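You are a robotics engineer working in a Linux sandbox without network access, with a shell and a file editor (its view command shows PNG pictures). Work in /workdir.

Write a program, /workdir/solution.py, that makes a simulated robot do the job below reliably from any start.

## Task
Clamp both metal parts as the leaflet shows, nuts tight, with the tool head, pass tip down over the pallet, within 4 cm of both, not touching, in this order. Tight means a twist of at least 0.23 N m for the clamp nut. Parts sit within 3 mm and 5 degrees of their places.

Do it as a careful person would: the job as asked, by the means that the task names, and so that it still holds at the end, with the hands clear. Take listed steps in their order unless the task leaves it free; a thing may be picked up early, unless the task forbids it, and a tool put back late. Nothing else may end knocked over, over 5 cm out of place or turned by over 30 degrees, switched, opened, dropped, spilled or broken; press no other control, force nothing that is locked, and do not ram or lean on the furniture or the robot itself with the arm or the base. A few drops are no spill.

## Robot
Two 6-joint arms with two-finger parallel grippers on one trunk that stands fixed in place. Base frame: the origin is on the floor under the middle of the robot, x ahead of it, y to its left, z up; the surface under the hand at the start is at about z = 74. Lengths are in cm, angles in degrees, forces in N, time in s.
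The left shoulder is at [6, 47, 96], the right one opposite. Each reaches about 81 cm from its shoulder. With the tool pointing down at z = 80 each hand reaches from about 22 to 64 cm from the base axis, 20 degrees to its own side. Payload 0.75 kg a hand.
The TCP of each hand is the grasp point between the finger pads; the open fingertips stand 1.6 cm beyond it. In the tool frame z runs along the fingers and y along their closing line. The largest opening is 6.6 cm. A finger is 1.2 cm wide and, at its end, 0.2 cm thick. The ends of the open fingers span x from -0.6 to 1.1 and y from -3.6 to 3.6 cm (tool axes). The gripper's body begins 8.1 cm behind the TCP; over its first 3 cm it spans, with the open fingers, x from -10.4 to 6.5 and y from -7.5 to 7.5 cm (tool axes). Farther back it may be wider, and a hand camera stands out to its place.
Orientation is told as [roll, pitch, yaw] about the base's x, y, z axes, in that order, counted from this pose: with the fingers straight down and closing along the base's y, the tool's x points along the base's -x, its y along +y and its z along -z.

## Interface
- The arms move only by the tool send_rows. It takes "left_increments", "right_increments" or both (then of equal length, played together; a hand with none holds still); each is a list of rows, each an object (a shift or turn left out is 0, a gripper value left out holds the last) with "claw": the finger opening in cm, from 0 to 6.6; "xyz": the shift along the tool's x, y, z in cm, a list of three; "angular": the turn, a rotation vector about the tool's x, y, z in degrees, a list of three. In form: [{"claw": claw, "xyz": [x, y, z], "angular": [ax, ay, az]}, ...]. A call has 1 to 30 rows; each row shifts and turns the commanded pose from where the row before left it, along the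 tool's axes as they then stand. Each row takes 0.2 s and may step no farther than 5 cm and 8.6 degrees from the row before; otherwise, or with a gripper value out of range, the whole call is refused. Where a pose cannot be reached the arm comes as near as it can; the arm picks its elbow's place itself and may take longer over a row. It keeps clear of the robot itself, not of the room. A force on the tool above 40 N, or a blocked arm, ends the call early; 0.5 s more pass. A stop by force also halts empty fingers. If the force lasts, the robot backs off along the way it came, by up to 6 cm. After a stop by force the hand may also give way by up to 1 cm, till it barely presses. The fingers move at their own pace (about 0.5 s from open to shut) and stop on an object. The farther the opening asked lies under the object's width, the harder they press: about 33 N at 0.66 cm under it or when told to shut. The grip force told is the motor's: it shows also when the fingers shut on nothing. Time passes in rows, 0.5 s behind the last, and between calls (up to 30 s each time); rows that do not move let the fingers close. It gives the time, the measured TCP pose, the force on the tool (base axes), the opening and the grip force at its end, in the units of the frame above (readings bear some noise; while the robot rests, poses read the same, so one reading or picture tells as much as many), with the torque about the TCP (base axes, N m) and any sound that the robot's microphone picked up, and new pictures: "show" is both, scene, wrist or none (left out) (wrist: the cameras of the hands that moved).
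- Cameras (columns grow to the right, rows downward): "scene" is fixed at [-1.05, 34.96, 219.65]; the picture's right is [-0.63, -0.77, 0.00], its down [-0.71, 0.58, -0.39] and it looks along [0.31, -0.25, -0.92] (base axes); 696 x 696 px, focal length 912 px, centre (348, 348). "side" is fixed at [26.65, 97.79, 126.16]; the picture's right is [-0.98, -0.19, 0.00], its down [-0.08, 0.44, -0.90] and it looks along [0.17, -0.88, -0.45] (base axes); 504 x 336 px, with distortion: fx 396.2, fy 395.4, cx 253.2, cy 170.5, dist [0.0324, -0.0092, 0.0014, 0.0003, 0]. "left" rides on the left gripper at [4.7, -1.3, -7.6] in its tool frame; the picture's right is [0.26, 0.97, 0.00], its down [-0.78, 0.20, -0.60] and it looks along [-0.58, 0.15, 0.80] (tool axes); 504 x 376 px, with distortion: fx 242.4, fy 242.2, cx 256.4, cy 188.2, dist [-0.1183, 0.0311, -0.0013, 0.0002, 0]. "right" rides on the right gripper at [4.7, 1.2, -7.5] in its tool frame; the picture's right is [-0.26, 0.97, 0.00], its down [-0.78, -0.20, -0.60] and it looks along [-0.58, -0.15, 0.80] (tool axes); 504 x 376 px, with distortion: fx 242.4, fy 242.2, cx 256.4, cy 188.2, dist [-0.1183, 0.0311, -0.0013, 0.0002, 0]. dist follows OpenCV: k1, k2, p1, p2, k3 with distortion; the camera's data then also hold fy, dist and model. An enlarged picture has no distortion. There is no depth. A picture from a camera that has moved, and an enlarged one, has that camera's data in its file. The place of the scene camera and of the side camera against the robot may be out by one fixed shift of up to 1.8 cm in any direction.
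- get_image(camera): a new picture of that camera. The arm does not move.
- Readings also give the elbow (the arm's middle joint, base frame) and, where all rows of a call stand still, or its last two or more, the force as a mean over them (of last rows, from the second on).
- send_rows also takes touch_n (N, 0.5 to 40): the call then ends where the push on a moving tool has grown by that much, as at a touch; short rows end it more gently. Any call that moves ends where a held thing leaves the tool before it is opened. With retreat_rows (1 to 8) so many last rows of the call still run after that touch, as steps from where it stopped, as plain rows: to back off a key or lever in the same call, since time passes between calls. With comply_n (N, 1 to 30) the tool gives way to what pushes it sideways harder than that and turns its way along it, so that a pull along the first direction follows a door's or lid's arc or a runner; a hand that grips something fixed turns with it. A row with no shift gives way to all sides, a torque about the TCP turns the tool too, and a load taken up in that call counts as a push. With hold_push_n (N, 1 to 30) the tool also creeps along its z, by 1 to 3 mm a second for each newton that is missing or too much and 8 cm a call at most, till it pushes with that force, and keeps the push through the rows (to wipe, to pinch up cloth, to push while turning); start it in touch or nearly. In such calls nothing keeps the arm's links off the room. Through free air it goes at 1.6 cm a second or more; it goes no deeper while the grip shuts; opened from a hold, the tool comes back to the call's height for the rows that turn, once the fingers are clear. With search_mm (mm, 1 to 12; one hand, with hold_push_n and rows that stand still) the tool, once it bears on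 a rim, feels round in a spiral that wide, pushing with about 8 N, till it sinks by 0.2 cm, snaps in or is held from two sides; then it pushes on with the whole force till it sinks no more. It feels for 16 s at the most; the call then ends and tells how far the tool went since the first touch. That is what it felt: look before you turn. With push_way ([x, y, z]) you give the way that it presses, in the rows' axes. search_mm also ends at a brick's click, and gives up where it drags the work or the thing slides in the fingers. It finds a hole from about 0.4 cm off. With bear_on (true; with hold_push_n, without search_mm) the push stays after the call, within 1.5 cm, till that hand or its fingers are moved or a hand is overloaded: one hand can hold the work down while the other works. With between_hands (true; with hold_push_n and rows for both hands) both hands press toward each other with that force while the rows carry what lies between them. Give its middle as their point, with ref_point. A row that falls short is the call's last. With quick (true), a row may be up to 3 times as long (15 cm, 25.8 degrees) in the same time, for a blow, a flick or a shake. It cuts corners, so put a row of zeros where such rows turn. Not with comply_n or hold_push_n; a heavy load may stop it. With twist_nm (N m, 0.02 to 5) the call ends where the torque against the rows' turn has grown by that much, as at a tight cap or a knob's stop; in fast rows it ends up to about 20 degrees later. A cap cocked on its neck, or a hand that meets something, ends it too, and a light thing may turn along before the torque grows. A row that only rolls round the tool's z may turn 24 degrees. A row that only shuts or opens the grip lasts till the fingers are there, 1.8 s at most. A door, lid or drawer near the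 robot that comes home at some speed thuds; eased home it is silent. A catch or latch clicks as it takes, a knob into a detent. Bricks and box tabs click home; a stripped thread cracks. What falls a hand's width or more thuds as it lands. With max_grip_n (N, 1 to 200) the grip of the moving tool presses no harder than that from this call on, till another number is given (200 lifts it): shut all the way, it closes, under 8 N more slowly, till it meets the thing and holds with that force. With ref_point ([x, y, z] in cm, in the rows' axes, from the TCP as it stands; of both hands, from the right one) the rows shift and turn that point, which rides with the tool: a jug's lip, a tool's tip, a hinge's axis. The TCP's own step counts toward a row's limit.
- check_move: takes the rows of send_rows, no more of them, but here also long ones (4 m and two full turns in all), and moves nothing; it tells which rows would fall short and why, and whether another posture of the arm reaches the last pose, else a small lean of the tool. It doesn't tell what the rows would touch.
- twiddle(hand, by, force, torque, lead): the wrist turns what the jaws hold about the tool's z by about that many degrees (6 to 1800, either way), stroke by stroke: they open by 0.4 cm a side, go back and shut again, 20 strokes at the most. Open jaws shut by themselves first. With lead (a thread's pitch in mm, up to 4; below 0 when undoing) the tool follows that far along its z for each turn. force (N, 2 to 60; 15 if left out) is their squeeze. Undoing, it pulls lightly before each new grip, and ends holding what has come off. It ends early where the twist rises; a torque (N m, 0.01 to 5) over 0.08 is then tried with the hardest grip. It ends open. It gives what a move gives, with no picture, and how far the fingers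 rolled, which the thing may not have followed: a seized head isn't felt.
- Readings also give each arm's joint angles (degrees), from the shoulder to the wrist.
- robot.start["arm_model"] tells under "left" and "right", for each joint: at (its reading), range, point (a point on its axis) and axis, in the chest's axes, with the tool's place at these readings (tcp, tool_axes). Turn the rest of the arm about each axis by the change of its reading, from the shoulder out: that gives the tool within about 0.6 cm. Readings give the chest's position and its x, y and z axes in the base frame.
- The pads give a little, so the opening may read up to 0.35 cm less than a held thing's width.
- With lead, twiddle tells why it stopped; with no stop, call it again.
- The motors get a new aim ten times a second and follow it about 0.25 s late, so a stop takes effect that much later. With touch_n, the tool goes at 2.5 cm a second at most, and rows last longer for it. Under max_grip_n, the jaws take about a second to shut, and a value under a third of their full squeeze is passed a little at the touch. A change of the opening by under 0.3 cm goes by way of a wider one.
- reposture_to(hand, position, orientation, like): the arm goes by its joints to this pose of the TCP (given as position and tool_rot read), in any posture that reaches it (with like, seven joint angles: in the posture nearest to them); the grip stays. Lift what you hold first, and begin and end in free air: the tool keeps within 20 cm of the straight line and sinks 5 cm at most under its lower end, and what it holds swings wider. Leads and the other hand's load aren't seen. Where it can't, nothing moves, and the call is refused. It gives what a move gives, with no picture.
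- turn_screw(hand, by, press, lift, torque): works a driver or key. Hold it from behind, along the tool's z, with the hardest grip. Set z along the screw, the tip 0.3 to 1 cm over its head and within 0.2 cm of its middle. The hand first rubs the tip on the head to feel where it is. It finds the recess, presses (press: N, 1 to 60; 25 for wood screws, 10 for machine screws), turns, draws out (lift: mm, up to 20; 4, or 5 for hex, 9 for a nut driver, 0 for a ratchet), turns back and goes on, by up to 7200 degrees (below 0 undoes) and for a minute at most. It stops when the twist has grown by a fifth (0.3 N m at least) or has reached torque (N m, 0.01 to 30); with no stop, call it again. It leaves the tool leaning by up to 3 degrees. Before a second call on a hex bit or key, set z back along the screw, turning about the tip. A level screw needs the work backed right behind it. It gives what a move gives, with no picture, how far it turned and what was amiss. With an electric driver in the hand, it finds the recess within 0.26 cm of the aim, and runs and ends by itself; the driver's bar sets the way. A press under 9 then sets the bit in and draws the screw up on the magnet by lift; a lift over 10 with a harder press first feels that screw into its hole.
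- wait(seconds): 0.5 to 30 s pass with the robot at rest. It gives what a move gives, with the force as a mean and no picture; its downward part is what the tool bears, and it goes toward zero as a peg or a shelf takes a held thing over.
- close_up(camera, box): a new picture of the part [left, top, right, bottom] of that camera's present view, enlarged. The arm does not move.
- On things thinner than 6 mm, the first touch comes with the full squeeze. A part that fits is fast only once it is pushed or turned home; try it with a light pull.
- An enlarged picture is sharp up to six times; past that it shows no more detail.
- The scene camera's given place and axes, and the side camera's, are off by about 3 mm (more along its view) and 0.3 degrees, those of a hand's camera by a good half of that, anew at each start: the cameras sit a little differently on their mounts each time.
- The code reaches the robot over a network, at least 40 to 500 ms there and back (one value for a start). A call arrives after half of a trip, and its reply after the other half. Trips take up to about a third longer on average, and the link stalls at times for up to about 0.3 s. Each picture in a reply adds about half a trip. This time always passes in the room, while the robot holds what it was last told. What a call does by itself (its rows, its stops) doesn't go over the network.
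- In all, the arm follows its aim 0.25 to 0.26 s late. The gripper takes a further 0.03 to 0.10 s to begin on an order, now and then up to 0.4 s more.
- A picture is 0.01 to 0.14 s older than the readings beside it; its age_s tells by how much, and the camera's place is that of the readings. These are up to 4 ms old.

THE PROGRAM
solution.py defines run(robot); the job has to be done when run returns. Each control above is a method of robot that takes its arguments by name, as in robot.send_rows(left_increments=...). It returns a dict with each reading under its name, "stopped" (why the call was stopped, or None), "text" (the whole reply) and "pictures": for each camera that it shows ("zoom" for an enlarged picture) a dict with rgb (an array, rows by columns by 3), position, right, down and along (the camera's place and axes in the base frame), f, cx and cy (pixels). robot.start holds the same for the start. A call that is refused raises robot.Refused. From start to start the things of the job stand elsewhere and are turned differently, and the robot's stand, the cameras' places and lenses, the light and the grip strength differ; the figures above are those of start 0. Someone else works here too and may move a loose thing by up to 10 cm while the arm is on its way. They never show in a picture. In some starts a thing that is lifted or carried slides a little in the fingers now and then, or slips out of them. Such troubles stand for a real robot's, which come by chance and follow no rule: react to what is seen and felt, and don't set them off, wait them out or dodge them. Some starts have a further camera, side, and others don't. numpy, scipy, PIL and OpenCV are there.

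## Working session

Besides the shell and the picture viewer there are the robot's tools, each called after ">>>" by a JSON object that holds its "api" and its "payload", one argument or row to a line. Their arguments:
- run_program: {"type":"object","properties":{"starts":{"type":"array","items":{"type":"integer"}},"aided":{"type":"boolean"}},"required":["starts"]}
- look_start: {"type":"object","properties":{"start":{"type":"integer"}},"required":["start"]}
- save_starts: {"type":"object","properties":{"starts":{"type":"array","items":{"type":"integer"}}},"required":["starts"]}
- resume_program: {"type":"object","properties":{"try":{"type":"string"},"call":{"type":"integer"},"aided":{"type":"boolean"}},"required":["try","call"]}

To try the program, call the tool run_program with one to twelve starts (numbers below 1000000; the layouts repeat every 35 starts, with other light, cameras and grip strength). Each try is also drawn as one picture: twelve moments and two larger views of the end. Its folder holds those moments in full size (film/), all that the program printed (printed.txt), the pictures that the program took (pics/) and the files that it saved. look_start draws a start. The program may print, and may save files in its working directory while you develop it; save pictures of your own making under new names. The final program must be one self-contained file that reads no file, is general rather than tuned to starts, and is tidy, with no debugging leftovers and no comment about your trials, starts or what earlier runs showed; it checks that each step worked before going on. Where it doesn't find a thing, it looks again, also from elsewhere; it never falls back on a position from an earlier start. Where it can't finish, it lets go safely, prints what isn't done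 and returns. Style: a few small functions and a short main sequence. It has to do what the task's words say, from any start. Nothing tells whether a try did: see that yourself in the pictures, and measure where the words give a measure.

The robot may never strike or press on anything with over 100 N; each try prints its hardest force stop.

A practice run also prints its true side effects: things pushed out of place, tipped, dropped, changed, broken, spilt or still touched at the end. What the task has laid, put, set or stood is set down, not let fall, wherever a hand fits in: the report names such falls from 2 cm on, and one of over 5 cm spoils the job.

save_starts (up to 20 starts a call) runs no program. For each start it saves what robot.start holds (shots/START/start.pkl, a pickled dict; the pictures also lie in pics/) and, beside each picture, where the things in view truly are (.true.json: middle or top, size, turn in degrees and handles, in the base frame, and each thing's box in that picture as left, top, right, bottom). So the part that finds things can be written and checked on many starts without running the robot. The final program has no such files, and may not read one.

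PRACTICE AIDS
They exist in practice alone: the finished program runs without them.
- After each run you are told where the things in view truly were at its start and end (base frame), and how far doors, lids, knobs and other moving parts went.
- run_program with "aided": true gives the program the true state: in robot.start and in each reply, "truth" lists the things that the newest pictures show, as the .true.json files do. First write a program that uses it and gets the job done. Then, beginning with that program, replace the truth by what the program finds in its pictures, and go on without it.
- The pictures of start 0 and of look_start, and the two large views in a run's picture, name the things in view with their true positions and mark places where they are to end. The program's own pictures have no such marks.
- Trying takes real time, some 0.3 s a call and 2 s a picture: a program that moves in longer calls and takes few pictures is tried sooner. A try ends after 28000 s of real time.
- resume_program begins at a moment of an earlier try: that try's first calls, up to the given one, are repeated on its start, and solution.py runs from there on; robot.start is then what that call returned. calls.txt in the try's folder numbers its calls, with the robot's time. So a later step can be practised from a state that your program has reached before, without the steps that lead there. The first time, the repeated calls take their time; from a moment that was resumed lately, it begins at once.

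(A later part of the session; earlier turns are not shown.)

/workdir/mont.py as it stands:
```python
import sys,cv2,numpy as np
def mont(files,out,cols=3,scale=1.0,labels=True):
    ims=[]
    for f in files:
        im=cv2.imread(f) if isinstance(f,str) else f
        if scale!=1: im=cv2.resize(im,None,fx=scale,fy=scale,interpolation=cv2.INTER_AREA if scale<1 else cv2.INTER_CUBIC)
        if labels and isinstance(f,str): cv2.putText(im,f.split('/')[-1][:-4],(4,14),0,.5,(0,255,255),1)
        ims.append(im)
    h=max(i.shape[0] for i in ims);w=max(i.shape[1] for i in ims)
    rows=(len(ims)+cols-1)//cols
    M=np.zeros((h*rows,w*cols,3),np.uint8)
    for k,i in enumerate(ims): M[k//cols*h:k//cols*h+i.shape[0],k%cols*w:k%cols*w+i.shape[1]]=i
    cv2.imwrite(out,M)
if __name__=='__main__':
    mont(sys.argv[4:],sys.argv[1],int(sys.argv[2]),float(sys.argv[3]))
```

```bash
cd /workdir; cat src/j_survey.py
```

```text
# ---------------------------------------------------------------- finding the boards, the leaflet and the things

WOOD, BLUE = np.array([0.55, 0.04]), np.array([-0.38, -0.015])
SURE, LIKELY = 0.58, 0.25


def colours(view):
    """Masks of the table's wood, of the boards' blue and of the cutter's gold."""
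    tones = cv2.GaussianBlur(view.tones, (0, 0), 0.8)
    light, hue = tones[..., 0], tones[..., 1:]
    casts = [(hue - plain)[np.abs(hue[..., 0] - plain[0]) < 0.16] for plain in (WOOD, BLUE)]
    warm, green = np.moveaxis(hue - np.median(np.vstack([*casts, np.zeros((2000, 2))]), 0), -1, 0)
    wood = (np.abs(warm - 0.58) < 0.3) & (np.abs(green - 0.2 * warm + 0.07) < 0.06)
    blue = (warm < -0.2) & (np.abs(green + 0.01) < 0.04)
    light = light - np.median(np.r_[light[wood | blue], 4.8])
    return wood & (light > -0.95), blue & (light > -0.95), (warm > 0.93) & (green > 0.15) & (light > -0.6)


def chart_ground(views):
    """For each point of GRID: how many views show it as wood, as blue, and at all."""
    counts = np.zeros((3, *GRID.shape[:2]))
    for view in views:
        masks = np.dstack([*colours(view)[:2], np.ones(view.rgb.shape[:2])]).astype(np.float32)
        kinds, seen = view.chart(masks, GRID)
        counts += np.moveaxis(kinds, -1, 0) * (seen & (angle(GRID - view.eye, -UP) < 55))
    return counts


def learn_ground(bench, views):
    """Note where the ground is bare, and how far the table reaches."""
    wood, blue, _ = chart_ground(views)
    bench.bare |= wood + blue > 0.5
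    cells = cv2.findNonZero(cv2.erode((wood > 0.5).astype(np.uint8), np.ones((3, 3))) | bench.table)
    if cells is not None:
        cv2.fillConvexPoly(bench.table, cv2.convexHull(cells), 1)


def fit_in_turn(shape, place, views):
    """Fit a fixture on the table to each of the views that show most of it, and take the mean."""
    views = sorted(views, key=lambda view: -len(view.edges(shape, place)[0]))[:4]
    fits = [fit(shape, place, [view], [0.8, 0.8, 0.3, 0.5, 0.5, 2]) for view in views]
    weights = [found.support * found.count + 0.01 for found in fits]
    x, y, _, yaw = np.average([[*spot(found.place), turn_of(found.place @ inverse(place))[2]] for found in fits], 0, weights)
    support = sum(weights) / max(sum(found.count for found in fits), 1)
    return Fit(shift(x, y, TABLE) @ turn(z=heading(axis(place, 0)) + yaw), support, 0)


def find_boards(views):
    wood, blue, seen = chart_ground(views)
    signs = (blue - wood) / np.maximum(seen, 1) * (GRID[..., 0] < 72)
    fits = []
    for _ in BOARDS:
        slab = find_slabs(signs, GRID, (20, 30), range(0, 180, 3))[0][1]
        signs[(np.abs(apply(inverse(slab), GRID)[..., :2]) < (10, 15)).all(-1)] = -1
        slab = fit_in_turn(BOARDS[0], shift(z=-BOARD / 2) @ slab, views).place
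        fits.append([max((fit_in_turn(shape, slab @ turn(z=yaw), views) for yaw in (0, 180)),
                         key=lambda found: found.support) for shape in BOARDS])
    pair = max([fits[0][0], fits[1][1]], [fits[1][0], fits[0][1]], key=lambda pair: pair[0].support + pair[1].support)
    note('boards', *(np.r_[spot(f.place)[:2], heading(axis(f.place, 0)), f.support] for f in pair), np.array([[f.support for f in r] for r in fits]).ravel())
    return [(part, found.place) for shape, found in zip(BOARDS, pair) if found.support > 0.25 for part in (PLATE, shape)]


def find_leaflet(views):
    wood, blue, seen = chart_ground(views)
    signs = np.where(wood + blue > 0.5, -1, np.minimum(seen, 1)) * (GRID[..., 0] > 50) * (np.abs(GRID[..., 1]) < 45)
    score, slab = find_slabs(signs * (1 - (GRID[..., 0] - 50) / 80), GRID, (19.3, 42), range(-15, 16, 2))[0]
    found = fit_in_turn(LEAFLET, slab @ shift(-9.65, 0, -BOARD / 2), views)
    note('leaflet', score, spot(slab), spot(found.place), heading(axis(found.place, 0)), found.support)
    return [(LEAFLET, found.place)] if score > 0.1 else []


def unexplained(bench, view):
    """1 where something lies on the ground, -1 on the ground, and 0 off the table or behind what is known."""
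    wood, blue, _ = colours(view)
    pixels = np.stack(np.meshgrid(*map(np.arange, view.size)), -1)
    on_table = on_grid(bench.table, view.on_level(pixels, TABLE))
    return np.where(wood | blue, -1, on_table.astype(np.float32)) * view.open_pixels(2)


def silhouette(view, shape, place):
    """Weights for a picture of signs: plus on the shape's top, minus round it. Its sides mirror the ground."""
    mask = view.outline(shape, place)
    whole, top = np.minimum(mask, 1), mask == 2
    size = 2 * round(0.35 * view.f / length(spot(place) - view.eye)) + 1
    rim = cv2.dilate(whole, cv2.getStructuringElement(cv2.MORPH_ELLIPSE, (size, size))) - whole
    return (0.5 * top / max(top.sum(), 1) - 0.5 * rim / max(rim.sum(), 1)).astype(np.float32)


def guesses(bench, view, signs, point):
    """For each way that a part can rest: where its silhouette lies best in the picture. Best first."""
    small = view.scaled(9 * length(point - view.eye) / view.f)
    signs = cv2.resize(signs, tuple(small.size), interpolation=cv2.INTER_AREA)
    found = []
    for kind in PARTS:
        for place in pose(point) @ kind.lies:
            middle = apply(place, kind.middle)
            weights = silhouette(small.centred(middle, 24 * kind.radius + 14), kind.shape, place)
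            _, score, _, pixel = cv2.minMaxLoc(cv2.filter2D(signs, -1, weights, borderType=cv2.BORDER_CONSTANT))
            level = bench.floor.level(small.on_level(pixel, middle[2]))
            found.append((score, kind, pose(small.on_level(pixel, middle[2] + level - point[2]) - middle) @ place))
    return sorted(found, key=lambda guess: -guess[0])


def likeness(view, signs, kind, found):
    """How sure it is that this fit shows such a thing, from its edges, its silhouette and how much of it shows."""
    weights = silhouette(view, kind.shape, found.place)
    cover = np.sum(weights * signs) / max(np.sum(np.abs(weights * signs)), 0.6)
    return found.support * cover * min(1, view.sees(apply(found.place, kind.points)).mean() / 0.9) ** 2


def identify(bench, view, point):
    """The part that best explains what lies near this point of the ground, or None."""
    signs, things = unexplained(bench, view), []
    for score, kind, place in guesses(bench, view, signs, point):
        alike = sum(thing.kind is kind and abs(thing.place[2, 2] - place[2, 2]) < 0.5 for thing in things)
        if score > 0.25 and alike < (4 if kind.radius > 2.5 else 2) and len(things) < 16:
            found = fit(kind.shape, place, [view], kind.spread(place, 0.4), apply(place, kind.middle), WIDE_REACHES)
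            things.append(Thing(kind, found.place, likeness=likeness(view, signs, kind, found)))
    best = max(things, key=lambda thing: thing.likeness, default=None)
    if best is None or best.likeness < LIKELY:
        return None
    ray = best.middle - view.eye
    best.place = pose(ray / ray[2] * bench.floor.settling(apply(best.place, best.kind.points))) @ best.place
    return best


def find_tool(bench, view):
    """The tool head, known by its golden cutter, or None."""
    count, _, sizes, middles = cv2.connectedComponentsWithStats(colours(view)[2].astype(np.uint8))
    cutter = middles[1 + sizes[1:, 4].argmax()] if count > 1 else view.centre
    point = view.on_level(cutter, TABLE + 2)
    scale = view.f / length(point - view.eye)
    if count < 2 or sizes[1:, 4].max() < 0.2 * scale ** 2 or not on_grid(bench.table, point):
        return None
    starts = []
    for yaw, tilt in itertools.product(range(0, 360, 6), (90, 78)):
        turned = turn(z=yaw) @ turn(y=tilt)
        height = bench.floor.level(point + apply(turned, (0, 0, 7.5))) + 2.3 - apply(turned, (0, 0, 7))[2]
        place = pose(view.on_level(cutter, height)) @ turned @ shift(z=-1.5)
        starts += [(score, moved_in_view(view, place, pixels))
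                   for score, pixels in best_shifts(TOOL.shape, place, view, round(0.9 * scale))]
    fits = [fit(TOOL.shape, place, [view], TOOL.spread(place, 0.5), apply(place, TOOL.middle), REACHES)
            for _, place in sorted(starts, key=lambda start: -start[0])[:5]]
    things = [Thing(TOOL, found.place, likeness=1.5 * found.support * view.sees(apply(found.place, TOOL.points)).mean())
              for found in fits]
    return max(things, key=lambda thing: thing.likeness, default=None)


def blobs(bench, view):
    """Points of the ground with something on them, each with the radius that this takes up."""
    shapes = cv2.morphologyEx((unexplained(bench, view) > 0).astype(np.uint8), cv2.MORPH_OPEN, np.ones((5, 5)))
    found = []
    for contour in cv2.findContours(shapes, cv2.RETR_EXTERNAL, cv2.CHAIN_APPROX_SIMPLE)[0]:
        corners = view.on_level(contour[:, 0], TABLE + 1.5)[:, :2].astype(np.float32)
        (x, y), radius = cv2.minEnclosingCircle(corners)
        point = np.array([x, y, bench.floor.level(np.array([x, y]))])
        if cv2.contourArea(corners) > 0.3 and radius < 14 and angle(point - view.eye, -UP) < 40:
            found.append((point, radius))
    return found


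def overlap(one, other):
    """Whether two things lie in each other."""
    return any(a.kind.shape.gap(apply(inverse(a.place) @ b.place, b.kind.core)).min() < 0
               for a, b in ((one, other), (other, one)))


def admit(bench, thing):
    """Put a thing on the list, unless one that was made out better lies there."""
    rivals = [other for other in bench.things
              if other.place is not None and (overlap(thing, other) or thing.kind is other.kind is TOOL)]
    if all(other.likeness < thing.likeness and not other.fitted for other in rivals):
        bench.things = [other for other in bench.things if other not in rivals] + [thing]


def forget_gone(bench, view):
    """Strike off the things in whose place the view shows bare ground."""
    signs = unexplained(bench, view)
    for thing in bench.loose():
        if view.sees(apply(thing.place, thing.kind.points)).all():
            mask = cv2.dilate(view.outline(thing.kind.shape, thing.place), np.ones((9, 9))) > 0
            if mask.any() and signs[mask].mean() < -0.96:
                note('gone', thing.kind.name, thing.middle)
                bench.things.remove(thing)


def look_closely(bench, arm, centre, radius):
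    """Make out the things round a point of the ground."""
    doubtful = [thing for thing in bench.loose() if thing.kind is not TOOL or thing.likeness < SURE]
    view = arm.look(frame(centre + UP, max(radius, 2.5) + 1.5), bench.blockers(0.1, *doubtful))
    for _ in range(3):
        thing = identify(bench, view, centre)
        note('blob', centre, radius, *((thing.kind.name, thing.middle, thing.likeness) if thing else ()), view=view, items=[(thing.kind.shape, thing.place)] if thing else [])
        if thing is None:
            return
        admit(bench, thing)
        view.blockers.append((thing.kind.shape, thing.place, 0.1))
        if not any(length((other - centre)[:2]) < radius for other, _ in blobs(bench, view)):
            return


def go_and_view(bench, arm, point, reach, twist=None):
    """Bring the open hand's camera over a point. False if it can't get there."""
    goal = viewpoint(arm, point, reach, bench.relief(), twist)
    if goal is not None:
        take_turn(bench, arm)
        travel(arm, goal, bench.relief(), claw=OPEN)
    return goal is not None


def arm_for(bench, point):
    """The arm on a point's side, or the one that is over the middle already."""
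    return max(bench.arms, key=lambda arm: point[1] * arm.sign + 8 * (arm.tool[1, 3] * arm.sign < 42))


def scan(bench, arm, point, reach=32, twist=None):
    """Look over the ground round a point, and closely at each thing there that is not known for sure."""
    if not go_and_view(bench, arm, point, reach, twist):
        return
    past_fingers = apply(arm.tool @ arm.mount, [(-20, -24, 30), (20, -24, 30), (0, 4, 30)])
    view = arm.look(past_fingers, bench.blockers(0.1, *bench.loose()))
    learn_ground(bench, [view])
    forget_gone(bench, view)
    tool = find_tool(bench, view)
    note('survey', point, tool.likeness if tool else '', view=view, items=[(TOOL.shape, tool.place)] if tool else [])
    if tool is not None:
        admit(bench, tool)
        view.blockers += [(TOOL.shape, tool.place, 0.1)] if tool.likeness > SURE else []
    for centre, radius in blobs(bench, view):
        if not any(thing.likeness > SURE and length((thing.middle - centre)[:2]) + radius < thing.kind.radius + 1
                   for thing in bench.loose()):
            look_closely(bench, arm, centre, radius)


def scan_about(bench, point, twist=None):
    scan(bench, arm_for(bench, point), np.array([*point[:2], TABLE]), 28, twist)


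def scan_deck(bench, kind, x):
    """Look over a stretch of the pallet's deck for a thing of this kind. Only its edges tell it from the metal."""
    point = apply(bench.pallet, (x, 0, DECK))
    arm = arm_for(bench, point)
    if not go_and_view(bench, arm, point, 24) or not sight_pallet(bench, arm):
        return
    view, relief = arm.look(frame(point, 8.5), bench.blockers(0.1)), bench.relief()
    points = apply(bench.pallet, np.mgrid[x - 6:x + 6:0.25, -6.5:6.5:0.25, :1].reshape(3, -1).T + DECK * UP)
    moves = pose(points[np.abs(relief.over(points, relief.sure)) < 0.3] - point)
    starts = sorted((best_move(kind.shape, place, view.unblocked(), moves) for place in pose(point) @ kind.lies),
                    key=lambda start: -start[0])
    fits = [fit(kind.shape, place, [view], kind.spread(place, 0.3), apply(place, kind.middle)) for _, place in starts[:8]]
    thing = max((Thing(kind, found.place, found.support * view.sees(apply(found.place, kind.points)).mean())
                 for found in fits), key=lambda thing: thing.likeness)
    note('deck', kind.name, thing.likeness, thing.middle, view=view, items=[(kind.shape, thing.place)])
    if thing.likeness > 0.45:
        admit(bench, thing)


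def learn_bench(bench):
    """Find the pallet, learn the hands on it, and find the boards and the leaflet."""
    first, views = locate_pallet(bench), []
    for arm in sorted(bench.arms, key=lambda arm: arm is not first):
        learn_hand(bench, arm)
        if arm is first:
            bench.move_pallet(arm.misreading.drop_base_offset() @ bench.pallet)
        for x, y in ((52, 4), (53, 22), (51, 42), (36, 44), (36, 26)):
            goal = viewpoint(arm, (x, y * arm.sign, TABLE), 38, bench.relief())
            if goal is not None:
                travel(arm, goal, bench.relief())
                views.append(arm.look(None, bench.blockers(0.1)))
                note('overview', x, y, view=views[-1])
    learn_ground(bench, views)
    bench.fixtures += find_boards(views) + find_leaflet(views)
    bench.floor = Relief(bench.fixtures)


def survey(bench, offset=0.0, twist=None):
    """Look over all the ground in reach for loose things."""
    for arm in sorted(bench.arms, key=lambda arm: arm.tool[1, 3] * arm.sign):
        for row, y in enumerate((6, 22, 38, 54)):
            for x in (31, 44, 57, 68)[::(-1) ** row]:
                point = np.array([x + offset / 2, (y + offset) * arm.sign, TABLE])
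                if x < 60 or bench.floor.over(point, bench.floor.height) > -3:
                    scan(bench, arm, point, twist=twist and twist * arm.sign)
    for thing in sorted(bench.loose(), key=lambda thing: thing.middle[1] * -arm.sign):
        if thing.likeness < 0.42 and thing in bench.things:
            scan_about(bench, thing.middle)
```

```bash
cd /workdir; grep "TROUBLE\|PLAN\|SEATED\|MISSED" /tmp/mock4/log.txt | tail -6 | cut -c1-170; echo; grep -n "PLAN hub" -A28 /tmp/mock7/log.txt | grep -v " low " | head -30 | cut -c1-170; echo; grep "TROUBLE\|PLAN" /tmp/mock14/log.txt | tail -12 | cut -c1-170; python3 mont.py view/a.png 3 0.85 runs/014_start10/dbg/{188,189,190,198,195,196}.jpg
```

```text
[422 536s] PLAN clamp nut [32.51 -0.00 75.28] 1.00 0.01 left 0.56 None
[458 579s] SEATED clamp nut 0.67 [ 0.04  0.03 -0.02] [-0.90  1.13  0.17]
[470 592s] TROUBLE the fingers missed a clamp nut
[487 610s] TROUBLE the fingers missed a clamp nut
[504 628s] TROUBLE the fingers missed a clamp nut
[521 646s] TROUBLE the fingers missed a clamp nut

111:[137 199s] PLAN hub blank [54.72 24.39 76.65] 1.00 3.03 left 0.00 [30.50  0.00 74.00]
112-[139 204s] thing hub blank 0.34 286 [ 0.16 -0.09 -0.30] [ 0.63 -0.23 -0.06] #53
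113-[139 204s] rival 0.31 hub blank 0.35 [ 0.01 -0.05  0.09] 1.00
114-[141 207s] thing hub blank 0.34 272 [ 0.02 -0.01  0.04] [-0.02  0.25  0.11] #54
115-[144 210s] settled [-0.01  0.01  0.00] [0.09 0.10 0.09] 
116-[145 212s] gripped 4.90 5.20 33.00
117-[147 214s] held hub blank 0.41 0.41 227 [-0.01  0.02  0.01] [ 0.20  0.13 -0.00]  #55
118-[150 227s] held hub blank 0.34 0.34 188 [ 0.01 -0.01 -0.01] [ 0.13  0.19 -0.00]  #56
119-[152 229s] held hub blank 0.33 0.33 190 [ 0.01 -0.02 -0.01] [ 0.07  0.17 -0.00]  #57
126-[157 235s] down [-0.01 -0.00 -0.07] [0.12 0.15 0.04]
127-[161 239s] thing hub blank 0.29 278 [-0.03  0.02 -0.10] [0.13 0.49 0.03] #58
128-[161 239s] rival 0.25 hub blank 0.25 [-0.05  0.05  0.06] 1.00
129-[161 239s] TROUBLE the hub blank is not where it was
130-[163 240s] survey [30.49 -0.01 74.00]  #59
131-[164 240s] blob [30.36  0.10 74.00] 4.23 hub blank [30.41  0.12 76.00] 0.29 #60
132:[164 240s] PLAN hub blank [30.41  0.12 76.00] 0.29 0.09 right 2.06 None
133-[167 252s] thing hub blank 0.28 285 [ 0.01 -0.08 -0.34] [ 1.65  1.33 -0.16] #61
134-[167 252s] rival 0.25 hub blank 0.25 [-0.01 -0.18 -0.08] 1.00
135-[167 252s] TROUBLE the hub blank is not where it was
136-[169 254s] survey [30.41  0.12 74.00]  #62
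137-[170 254s] blob [30.27 -0.11 74.00] 4.20 hub blank [30.30 -0.10 75.99] 0.31 #63
138:[170 254s] PLAN hub blank [30.30 -0.10 75.99] 0.31 0.15 right 1.91 None
139-[172 257s] thing hub blank 0.38 283 [ 0.01  0.02 -0.42] [-0.17  1.64  0.18] #64
140-[172 257s] rival 0.33 hub blank 0.33 [ 0.12 -0.10  0.01] 1.00
141-[174 259s] thing hub blank 0.33 259 [0.02 0.00 0.05] [-0.01 -0.09 -0.00] #65
142-[177 263s] settled [-0.01 -0.01  0.01] [0.00 0.14 0.01] 
143-[178 264s] gripped 4.90 5.20 33.00
144-[180 266s] held hub blank 0.41 0.41 232 [ 0.02  0.01 -0.08] [-0.30 -0.30 -0.01]  #66
145-[182 271s] held hub blank 0.41 0.41 232 [ 0.00 -0.00 -0.00] [-0.17  0.11 -0.00]  #67
146-[183 271s] pallet right 0.79 204 [ 0.05  0.03 -0.09] [ 0.06  0.04 -0.00] #68

[395 504s] TROUBLE the fingers missed the short strap
[398 507s] PLAN short strap [30.84  1.33 74.83] 0.39 4.69 left 12.25 None
[408 528s] TROUBLE the fingers missed the short strap
[411 530s] PLAN short strap [31.01  1.27 74.70] 0.31 5.76 left 23.56 None
[420 540s] TROUBLE the fingers missed the short strap
[423 543s] PLAN short strap [31.09  1.33 74.69] 0.31 6.31 right 7.45 [28.50  2.00 74.00]
[433 562s] TROUBLE the fingers missed the short strap
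[436 564s] PLAN short strap [31.37  1.64 74.84] 0.40 6.54 left 29.85 None
[440 579s] PLAN short strap [31.10  1.49 74.64] 0.35 6.84 left 8.13 None
[450 601s] TROUBLE the fingers missed the short strap
[453 606s] PLAN short strap [31.65  1.65 74.65] 0.32 6.40 left 7.71 None
[462 616s] TROUBLE the fingers missed the short strap
```

View /workdir/view/a.png

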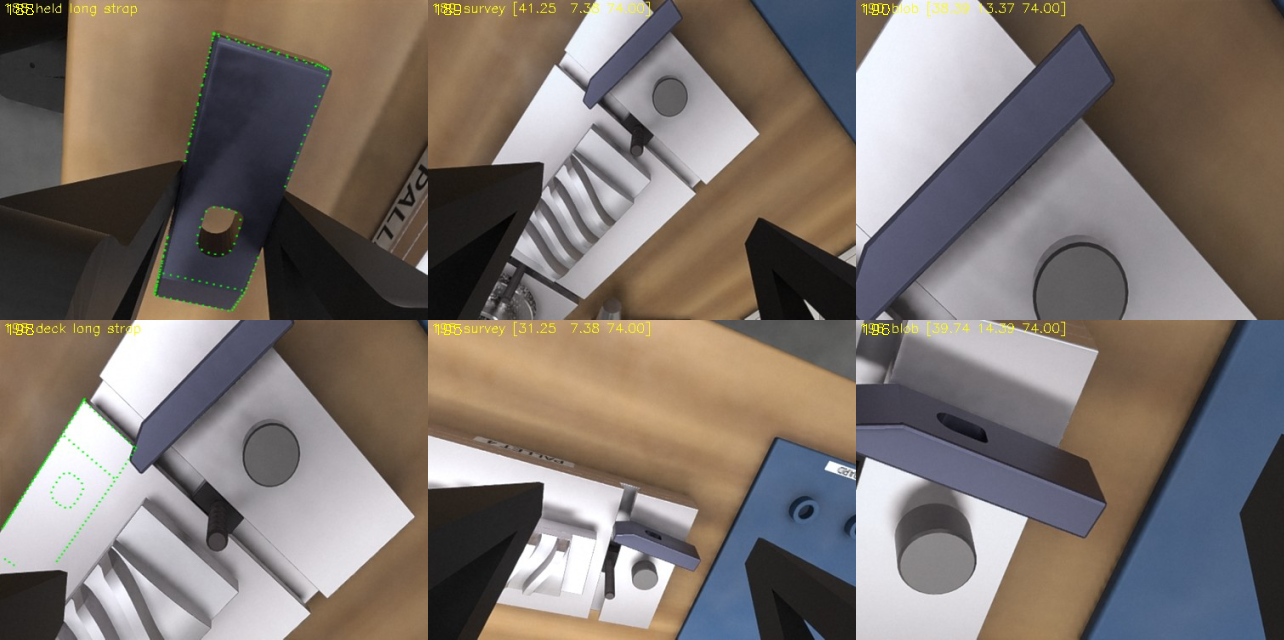

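```bash
cd /workdir; for r in runs/012_* runs/013_* runs/014_*; do awk -v r=${r:5} '/ PLAN /{p=$0; if(w){print "      next", substr($0,1,110); w=0}} /slipped/{print r, $1,$2, "|", substr(p,index(p,"PLAN")+5,60); w=1} /STOCK/{}' $r/log.txt; done; grep -c . runs/01[234]_*/log.txt | wc -l; grep -h "held thing left" runs/01[234]_*/log.txt | cut -c1-150
```

```text
012_start15 [476 603s] | heel post [ 61.32 -16.66  75.26] 0.79 1.35 right 22.54 None
      next [483 609s] PLAN heel post [ 52.35 -22.16  75.32] 0.43 8.30 right 0.48 [34.76 -0.00 75.10]
013_start15 [217 263s] | tread insert [54.10 28.83 76.67] 0.73 0.28 left 7.71 None
      next [220 266s] PLAN tread insert [53.87 29.14 76.76] 0.72 0.46 left 6.64 None
013_start9 [594 730s] | long strap [ 58.92 -33.71  75.50] 0.73 5.39 right 22.22 None
      next [599 732s] PLAN long strap [ 53.02 -26.79  75.32] 0.54 0.47 right 2.74 None
014_start10 [319 403s] | heel post [37.12 35.12 76.06] 0.77 0.08 left 0.27 None
      next [322 405s] PLAN heel post [37.10 35.64 76.06] 0.88 0.20 left 0.22 None
014_start10 [476 612s] | long strap [28.69  0.34 74.69] 0.68 0.12 left 1.50 None
      next [499 641s] PLAN long strap [57.78 -8.24 74.81] 0.66 10.78 right 24.99 [29.30  7.02 74.00]
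014_start13 [450 650s] | long strap [ 44.99 -34.82  75.47] 0.59 3.46 right 2.20 [35.8
      next [463 661s] PLAN long strap [ 35.62 -19.08  75.13] 0.79 3.49 right 1.27 [35.20 -0.52 74.00]
014_start13 [475 684s] | long strap [ 35.62 -19.08  75.13] 0.79 3.49 right 1.27 [35.2
      next [485 710s] PLAN long strap [ 38.03 -17.14  74.64] 0.67 3.38 right 1.10 [35.80 -0.52 74.00]
014_start6 [591 770s] | clamp nut [ 50.73 -55.19  75.32] 0.65 2.16 right 29.64 None
      next [606 794s] PLAN clamp nut [ 55.25 -27.63  75.28] 0.64 2.18 right 22.23 None
26
[843 991s] stroke 0.04 0.00 [-1.43 -0.82 -0.37] [-2.7, 2.1, 0.0] stopped in row 21 (left hand): the held thing left the tool; the commanded pose is no
[527 692s] stroke 0.04 0.00 [-1.84  0.15 -0.89] [-2.5, 3.7, 0.9] stopped in row 23 (left hand): the held thing left the tool; the commanded pose is no
[549 736s] stroke 0.00 0.00 [-1.04 -0.68 -0.12] [4.2, -2.9, -0.1] stopped in row 20 (left hand): the held thing left the tool; the commanded pose is n
[717 1006s] stroke 0.11 0.00 [-1.58 -0.61 -0.47] [-7.3, 4.3, -1.0] stopped in row 21 (left hand): the held thing left the tool; the commanded pose is 
[728 1028s] stroke 0.04 0.00 [-1.86 -1.02 -0.66] [3.6, -3.4, 0.2] stopped in row 21 (left hand): the held thing left the tool; the commanded pose is n
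[476 651s] stroke 0.06 0.00 [-0.30 -1.50 -0.63] [4.9, -3.9, 0.4] stopped in row 26 (left hand): the held thing left the tool; the commanded pose is no
[708 985s] stroke 0.05 0.00 [ 1.51  1.60 -1.63] [-0.1, -0.3, 0.3] stopped in row 28 (left hand): the held thing left the tool; the commanded pose is n
[827 1113s] stroke 0.03 0.00 [ 1.39  2.58 -0.38] [0.9, -0.5, -0.2] stopped in row 29 (left hand): the held thing left the tool; the commanded pose is 
[686 1062s] stroke 0.03 0.00 [ 0.18 -0.90 -0.75] [-6.0, 5.7, -1.1] stopped in row 24 (left hand): the held thing left the tool; the commanded pose is 
[217 263s] STOP left stopped in row 7 (left hand): the held thing left the tool; the commanded pose is now the measured one [54.22 29.19 80.58]
[594 730s] STOP right stopped in row 20 (right hand): the held thing left the tool; the commanded pose is now the measured one [ 46.53 -20.36  86.34]
[676 1029s] STOP left stopped in row 5 (left hand): the held thing left the tool; the commanded pose is now the measured one [42.56 16.95 83.44]
[676 1029s] stroke 46.89 -0.01 0.00 [42.39 16.93 83.38] 79.60 [6.7, -4.4, 1.7] the held thing left the tool; the comman
[450 650s] STOP right stopped in row 11 (right hand): the held thing left the tool; the commanded pose is now the measured one [ 45.32 -18.72  82.12]
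[475 684s] STOP right stopped in row 10 (right hand): the held thing left the tool; the commanded pose is now the measured one [36.61 -5.55 82.09]
[774 1190s] STOP right stopped in row 8 (right hand): the held thing left the tool; the commanded pose is now the measured one [49.89 -3.62 83.05]
[774 1190s] stroke 66.95 0.08 0.00 [50.03 -2.85 83.33] 80.04 [3.0, 2.4, -0.3]  the held thing left the tool; the comma
[1165 1861s] STOP right stopped in row 7 (right hand): the held thing left the tool; the commanded pose is now the measured one [34.34 -8.53 80.77]
[701 1140s] STOP left stopped in row 8 (left hand): the held thing left the tool; the commanded pose is now the measured one [49.83  2.39 83.76]
[701 1140s] stroke 58.18 -0.01 0.00 [49.58  2.43 83.34] 79.75 [8.8, -8.1, 1.7] the held thing left the tool; the comman
[719 1163s] STOP left stopped in row 7 (left hand): the held thing left the tool; the commanded pose is now the measured one [50.05  2.27 83.53]
[719 1163s] stroke 56.25 0.02 0.00 [49.71  2.30 83.10] 79.83 [12.0, -11.1, 3.4] the held thing left the tool; the comman
[762 1246s] STOP left stopped in row 8 (left hand): the held thing left the tool; the commanded pose is now the measured one [49.88  2.18 83.05]
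[762 1246s] stroke 61.84 -0.01 0.00 [49.52  2.22 82.62] 79.60 [5.5, -4.5, 0.3] the held thing left the tool; the comman
[591 770s] STOP right stopped in row 12 (right hand): the held thing left the tool; the commanded pose is now the measured one [ 57.31 -37.36  85.58]
```

```bash
cd /workdir; sed -n '/^\[52[0-9] /,/^\[65[0-9] /p' runs/014_start14/log.txt | grep -v "pallet \(left\|right\)" | awk '/ low /{n++; if(n%3) next} {print}' | cut -c1-150 | head -90
```

```text
[521 760s] held long strap 0.65 0.65 144 [ 0.00 -0.00 -0.01] [ 0.11 -0.08  0.03]  #220
[522 760s] lined [0.01 0.19 4.94] [-0.18  0.18 -0.15]
[524 762s] held long strap 0.64 0.64 144 [-0.00 -0.00  0.01] [ 0.09 -0.02 -0.03]  #222
[525 762s] lined [-0.02  0.17  4.01] [0.22 0.39 0.12]
[527 766s]   low [-0.04 -0.11  3.49] 0.06
[530 769s]   low [-0.04 -0.10  3.11] -0.11
[533 773s]   low [0.18 0.18 3.11] 0.47
[536 776s]   low [-0.05  0.02  3.11] 0.95
[539 780s]   low [-0.16 -0.02  3.09] 0.97
[542 783s]   low [-0.02 -0.02  3.10] 1.26
[544 784s] held long strap 0.60 0.60 144 [-0.00 -0.00 -0.00] [-0.02 -0.01  0.01]  #224
[544 784s] LOWERED long strap [-0.11 -0.03  3.10] [-1.01  0.59  0.47] [-10.0, -6.1, 9.3]
[544 784s] MISSED
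[547 788s] held long strap 0.67 0.67 144 [ 0.00  0.00 -0.00] [0.04 0.11 0.05]  #225
[550 791s] held long strap 0.65 0.65 144 [-0.00 -0.00  0.00] [-0.00 -0.05 -0.05]  #227
[551 791s] lined [-0.14  0.08  5.09] [-0.10  0.10  0.29]
[553 793s] held long strap 0.64 0.64 144 [-0.00 -0.00  0.01] [ 0.02  0.02 -0.05]  #229
[554 793s] lined [-0.02  0.24  4.11] [0.12 0.12 0.07]
[555 796s]   low [ 0.05 -0.10  3.74] -0.03
[558 799s]   low [ 0.02 -0.05  3.11] 0.08
[561 803s]   low [0.04 0.05 3.10] 0.65
[564 806s]   low [-0.10 -0.01  3.09] 0.90
[567 810s]   low [-0.00  0.28  3.06] 1.01
[570 813s]   low [-0.13 -0.05  3.06] 1.38
[571 813s] held long strap 0.63 0.63 144 [ 0.00  0.00 -0.01] [-0.00  0.04  0.01]  #231
[571 813s] LOWERED long strap [-0.16  0.04  3.09] [-1.65  0.01  0.01] [0.9, 3.4, 13.6]
[571 813s] MISSED
[574 817s] held long strap 0.62 0.62 144 [ 0.00  0.00 -0.01] [-0.05  0.14  0.09]  #232
[577 820s] held long strap 0.65 0.65 144 [-0.00 -0.00  0.01] [-0.03 -0.11 -0.13]  #234
[578 820s] lined [0.01 0.26 5.12] [ 0.14 -0.03  0.05]
[580 822s] held long strap 0.65 0.65 144 [-0.00 -0.00  0.01] [ 0.01  0.03 -0.01]  #236
[581 822s] lined [0.05 0.21 4.19] [ 0.20 -0.10 -0.15]
[583 826s]   low [-0.06 -0.24  3.11] -0.35
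[586 829s]   low [-0.01  0.05  3.09] 0.20
[589 833s]   low [0.15 0.11 3.08] 0.77
[592 836s]   low [-0.26 -0.14  3.09] 1.05
[595 840s]   low [0.06 0.24 3.06] 1.16
[598 843s]   low [-0.11 -0.07  3.06] 1.46
[599 843s] held long strap 0.64 0.64 145 [ 0.00 -0.00 -0.00] [ 0.01  0.13 -0.03]  #238
[599 843s] LOWERED long strap [-0.14  0.01  3.09] [-0.87  0.40  0.31] [2.0, 5.0, 13.7]
[599 843s] MISSED
[602 847s] held long strap 0.65 0.65 144 [-0.00  0.00 -0.00] [-0.04  0.04  0.03]  #239
[605 850s] held long strap 0.65 0.65 144 [-0.00 -0.00 -0.00] [ 0.05 -0.03  0.02]  #241
[606 850s] lined [0.14 0.03 5.23] [ 0.07 -0.29 -0.13]
[608 853s] held long strap 0.63 0.63 144 [ 0.00  0.00 -0.00] [-0.04 -0.02 -0.05]  #243
[609 853s] lined [0.06 0.10 4.03] [-0.03 -0.25 -0.25]
[611 856s]   low [-0.08 -0.02  3.31] -0.31
[614 860s]   low [0.01 0.10 3.10] -0.12
[617 863s]   low [0.00 0.05 3.11] 0.46
[620 867s]   low [0.03 0.07 3.07] 0.92
[623 871s]   low [-0.05  0.07  3.08] 0.96
[626 874s]   low [0.10 0.13 3.09] 1.25
[628 876s] held long strap 0.63 0.63 145 [-0.00 -0.00  0.00] [-0.01  0.09 -0.02]  #245
[628 876s] LOWERED long strap [-0.17 -0.09  3.09] [-1.87  0.06  0.04] [-4.3, -0.6, 9.9]
[628 876s] MISSED
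[629 878s] TROUBLE the long strap does not go in
[632 887s] held long strap 0.68 0.68 134 [ 0.00  0.01 -0.03] [ 0.01 -0.08 -0.11]  #246
[634 890s] held long strap 0.62 0.62 134 [-0.00 -0.00  0.00] [ 0.16  0.08 -0.02]  #247
[635 892s]   low [-0.12 -0.21  0.48] -0.17
[638 895s]   low [ 0.20  0.01 -0.09] 0.56
[639 896s] down [ 0.22  0.02 -0.11] [ 0.76 -0.71  0.15]
[643 901s] thing long strap 0.61 170 [ 0.07  0.10 -0.07] [0.68 0.55 0.29] #248
[643 901s] rival 0.57 long strap 0.61 [-0.05  0.21  0.24] 0.99
[643 901s] PLAN long strap [ 38.29 -32.47  75.26] 0.65 0.89 right 8.25 None
[645 909s] thing long strap 0.61 187 [ 0.24 -0.38 -0.25] [-4.05 -1.58 -0.27] #249
[645 909s] rival 0.48 long strap 0.62 [-0.01  0.09  0.06] 0.99
[645 909s] PLAN long strap [ 38.28 -32.38  75.32] 0.62 1.18 right 15.37 None
[647 912s] thing long strap 0.70 184 [ 0.17 -0.39 -0.83] [-2.47 -0.19  0.06] #250
[649 915s] thing long strap 0.68 184 [-0.05  0.05  0.25] [ 2.26  0.31 -0.07] #251
[653 920s] settled [-0.08  0.07  0.04] [-0.12 -0.18  0.17] 
```

```bash
cd /workdir; sed -n '/^\[50[0-9] /,/^\[52[6] /p' runs/014_start14/log.txt | grep -v " low " | cut -c1-150 | tail -22;  sed -n '/^\[65[3-9] /,/^\[70[0-9] /p' runs/014_start14/log.txt | grep "LOWERED\|SEATED\|CENTRE\|held" | cut -c1-150; python3 mont.py view/a.png 3 0.85 runs/014_start14/dbg/{220,222,223,224,217,245}.jpg; grep -n "def strap_shape" -A14 src/c_models.py
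```

```text
[501 722s] SEATED short strap 0.71 [-0.04  0.08 -0.01] [ 0.79 -1.40  0.19]
[502 722s] pallet left 0.83 181 [-0.01  0.00  0.01] [ 0.01 -0.06  0.01] #211
[503 722s] thing short strap 0.71 145 [ 0.09  0.04 -0.01] [-1.39 -1.01  0.18] #212
[503 722s] thing short strap 0.41 151 [ 0.10  0.20 -0.42] [-1.33  0.57  0.24] #213
[503 722s] thing short strap 0.48 137 [0.14 0.48 0.36] [ 1.04  2.08 -0.04] #214
[503 722s] CENTRE -0.04
[503 722s] SAVED
[503 722s] PLAN long strap [ 37.97 -32.29  75.50] 0.65 0.99 right 15.53 None
[506 734s] thing long strap 0.61 170 [ 0.03 -0.14 -0.60] [5.56 2.01 0.25] #215
[506 734s] rival 0.57 long strap 0.67 [-0.06 -0.19 -0.14] 0.98
[508 738s] thing long strap 0.59 164 [-0.04 -0.06  0.08] [0.46 2.46 0.85] #216
[512 744s] settled [-0.10 -0.01 -0.07] [ 0.44  0.16 -0.08] 
[513 746s] gripped 2.37 2.40 32.70
[515 748s] held long strap 0.66 0.66 134 [ 0.04 -0.01  0.02] [ 0.10 -0.46  0.89]  #217
[518 757s] held long strap 0.68 0.68 143 [-0.01 -0.00  0.02] [ 0.15 -0.05  0.17]  #218
[519 757s] pallet right 0.87 80 [ 0.08 -0.10 -0.08] [-0.23 -0.43 -0.15] #219
[521 760s] held long strap 0.65 0.65 144 [ 0.00 -0.00 -0.01] [ 0.11 -0.08  0.03]  #220
[522 760s] pallet right 0.92 76 [-0.00  0.03  0.00] [ 0.08 -0.37 -0.00] #221
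[522 760s] lined [0.01 0.19 4.94] [-0.18  0.18 -0.15]
[524 762s] held long strap 0.64 0.64 144 [-0.00 -0.00  0.01] [ 0.09 -0.02 -0.03]  #222
[525 762s] pallet right 0.91 76 [ 0.02 -0.06 -0.05] [-0.07 -0.12  0.02] #223
[525 762s] lined [-0.02  0.17  4.01] [0.22 0.39 0.12]
[656 924s] held long strap 0.71 0.71 150 [-0.00 -0.01 -0.19] [ 0.73  0.84 -0.70]  #252
[658 931s] held long strap 0.69 0.69 148 [-0.03  0.00 -0.06] [ 0.27  1.19 -0.17]  #253
[661 934s] held long strap 0.73 0.73 154 [-0.00 -0.00 -0.01] [ 0.14  0.17 -0.12]  #255
[664 936s] held long strap 0.72 0.72 153 [ 0.01 -0.00 -0.01] [ 0.05  0.01 -0.05]  #257
[678 951s] held long strap 0.76 0.76 148 [-0.00 -0.01  0.02] [ 0.07  0.13 -0.14]  #259
[678 951s] LOWERED long strap [-0.08  0.08  0.08] [-0.88  0.97  0.27] [-9.3, -10.3, 0.9]
[682 956s] SEATED long strap 0.82 [ 0.05  0.09 -0.09] [-0.23  0.99 -0.07]
[684 956s] CENTRE 0.05
[696 985s] held clamp nut 0.49 0.49 116 [0.01 0.01 0.04] [ 0.65  0.54 -0.08]  #270
[698 989s] held clamp nut 0.51 0.51 115 [-0.01  0.00  0.02] [ 0.14  0.13 -0.02]  #271
[701 992s] held clamp nut 0.54 0.54 115 [-0.01 -0.00  0.01] [ 0.07  0.23 -0.01]  #273
60:def strap_shape(tail):
61-    """A strap with its slot at the origin and its nose along x; the short one has a nose at both ends."""
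62-    back = [(-tail, 1.2)] if tail > 3 else [(-1.6, 1.2), (-tail, 0.55)]
63-    side = [(-tail, 0), (2.9, 0), (2.9, 0.55), (1.6, 1.2)] + back
64-    shape = Shape(0.2).solid([(x, y, z) for x, z in side for y in (-1.2, 1.2)])
65-    for y in (-1.2, 1.2):
66-        shape.line(*((x, y, z) for x, z in side), closed=True)
67-    for x, z in side:
68-        shape.line((x, -1.2, z), (x, 1.2, z))
69-    quarter = [(0.66, 0.17), (0.57, 0.39), (0.35, 0.48)]
70-    half = quarter + [(-x, y) for x, y in quarter[::-1]]
71-    for z in (0, 1.2):
72-        shape.line(*((x * s, y * s, z) for s in (1, -1) for x, y in half), closed=True)
73-    return shape
74-
```

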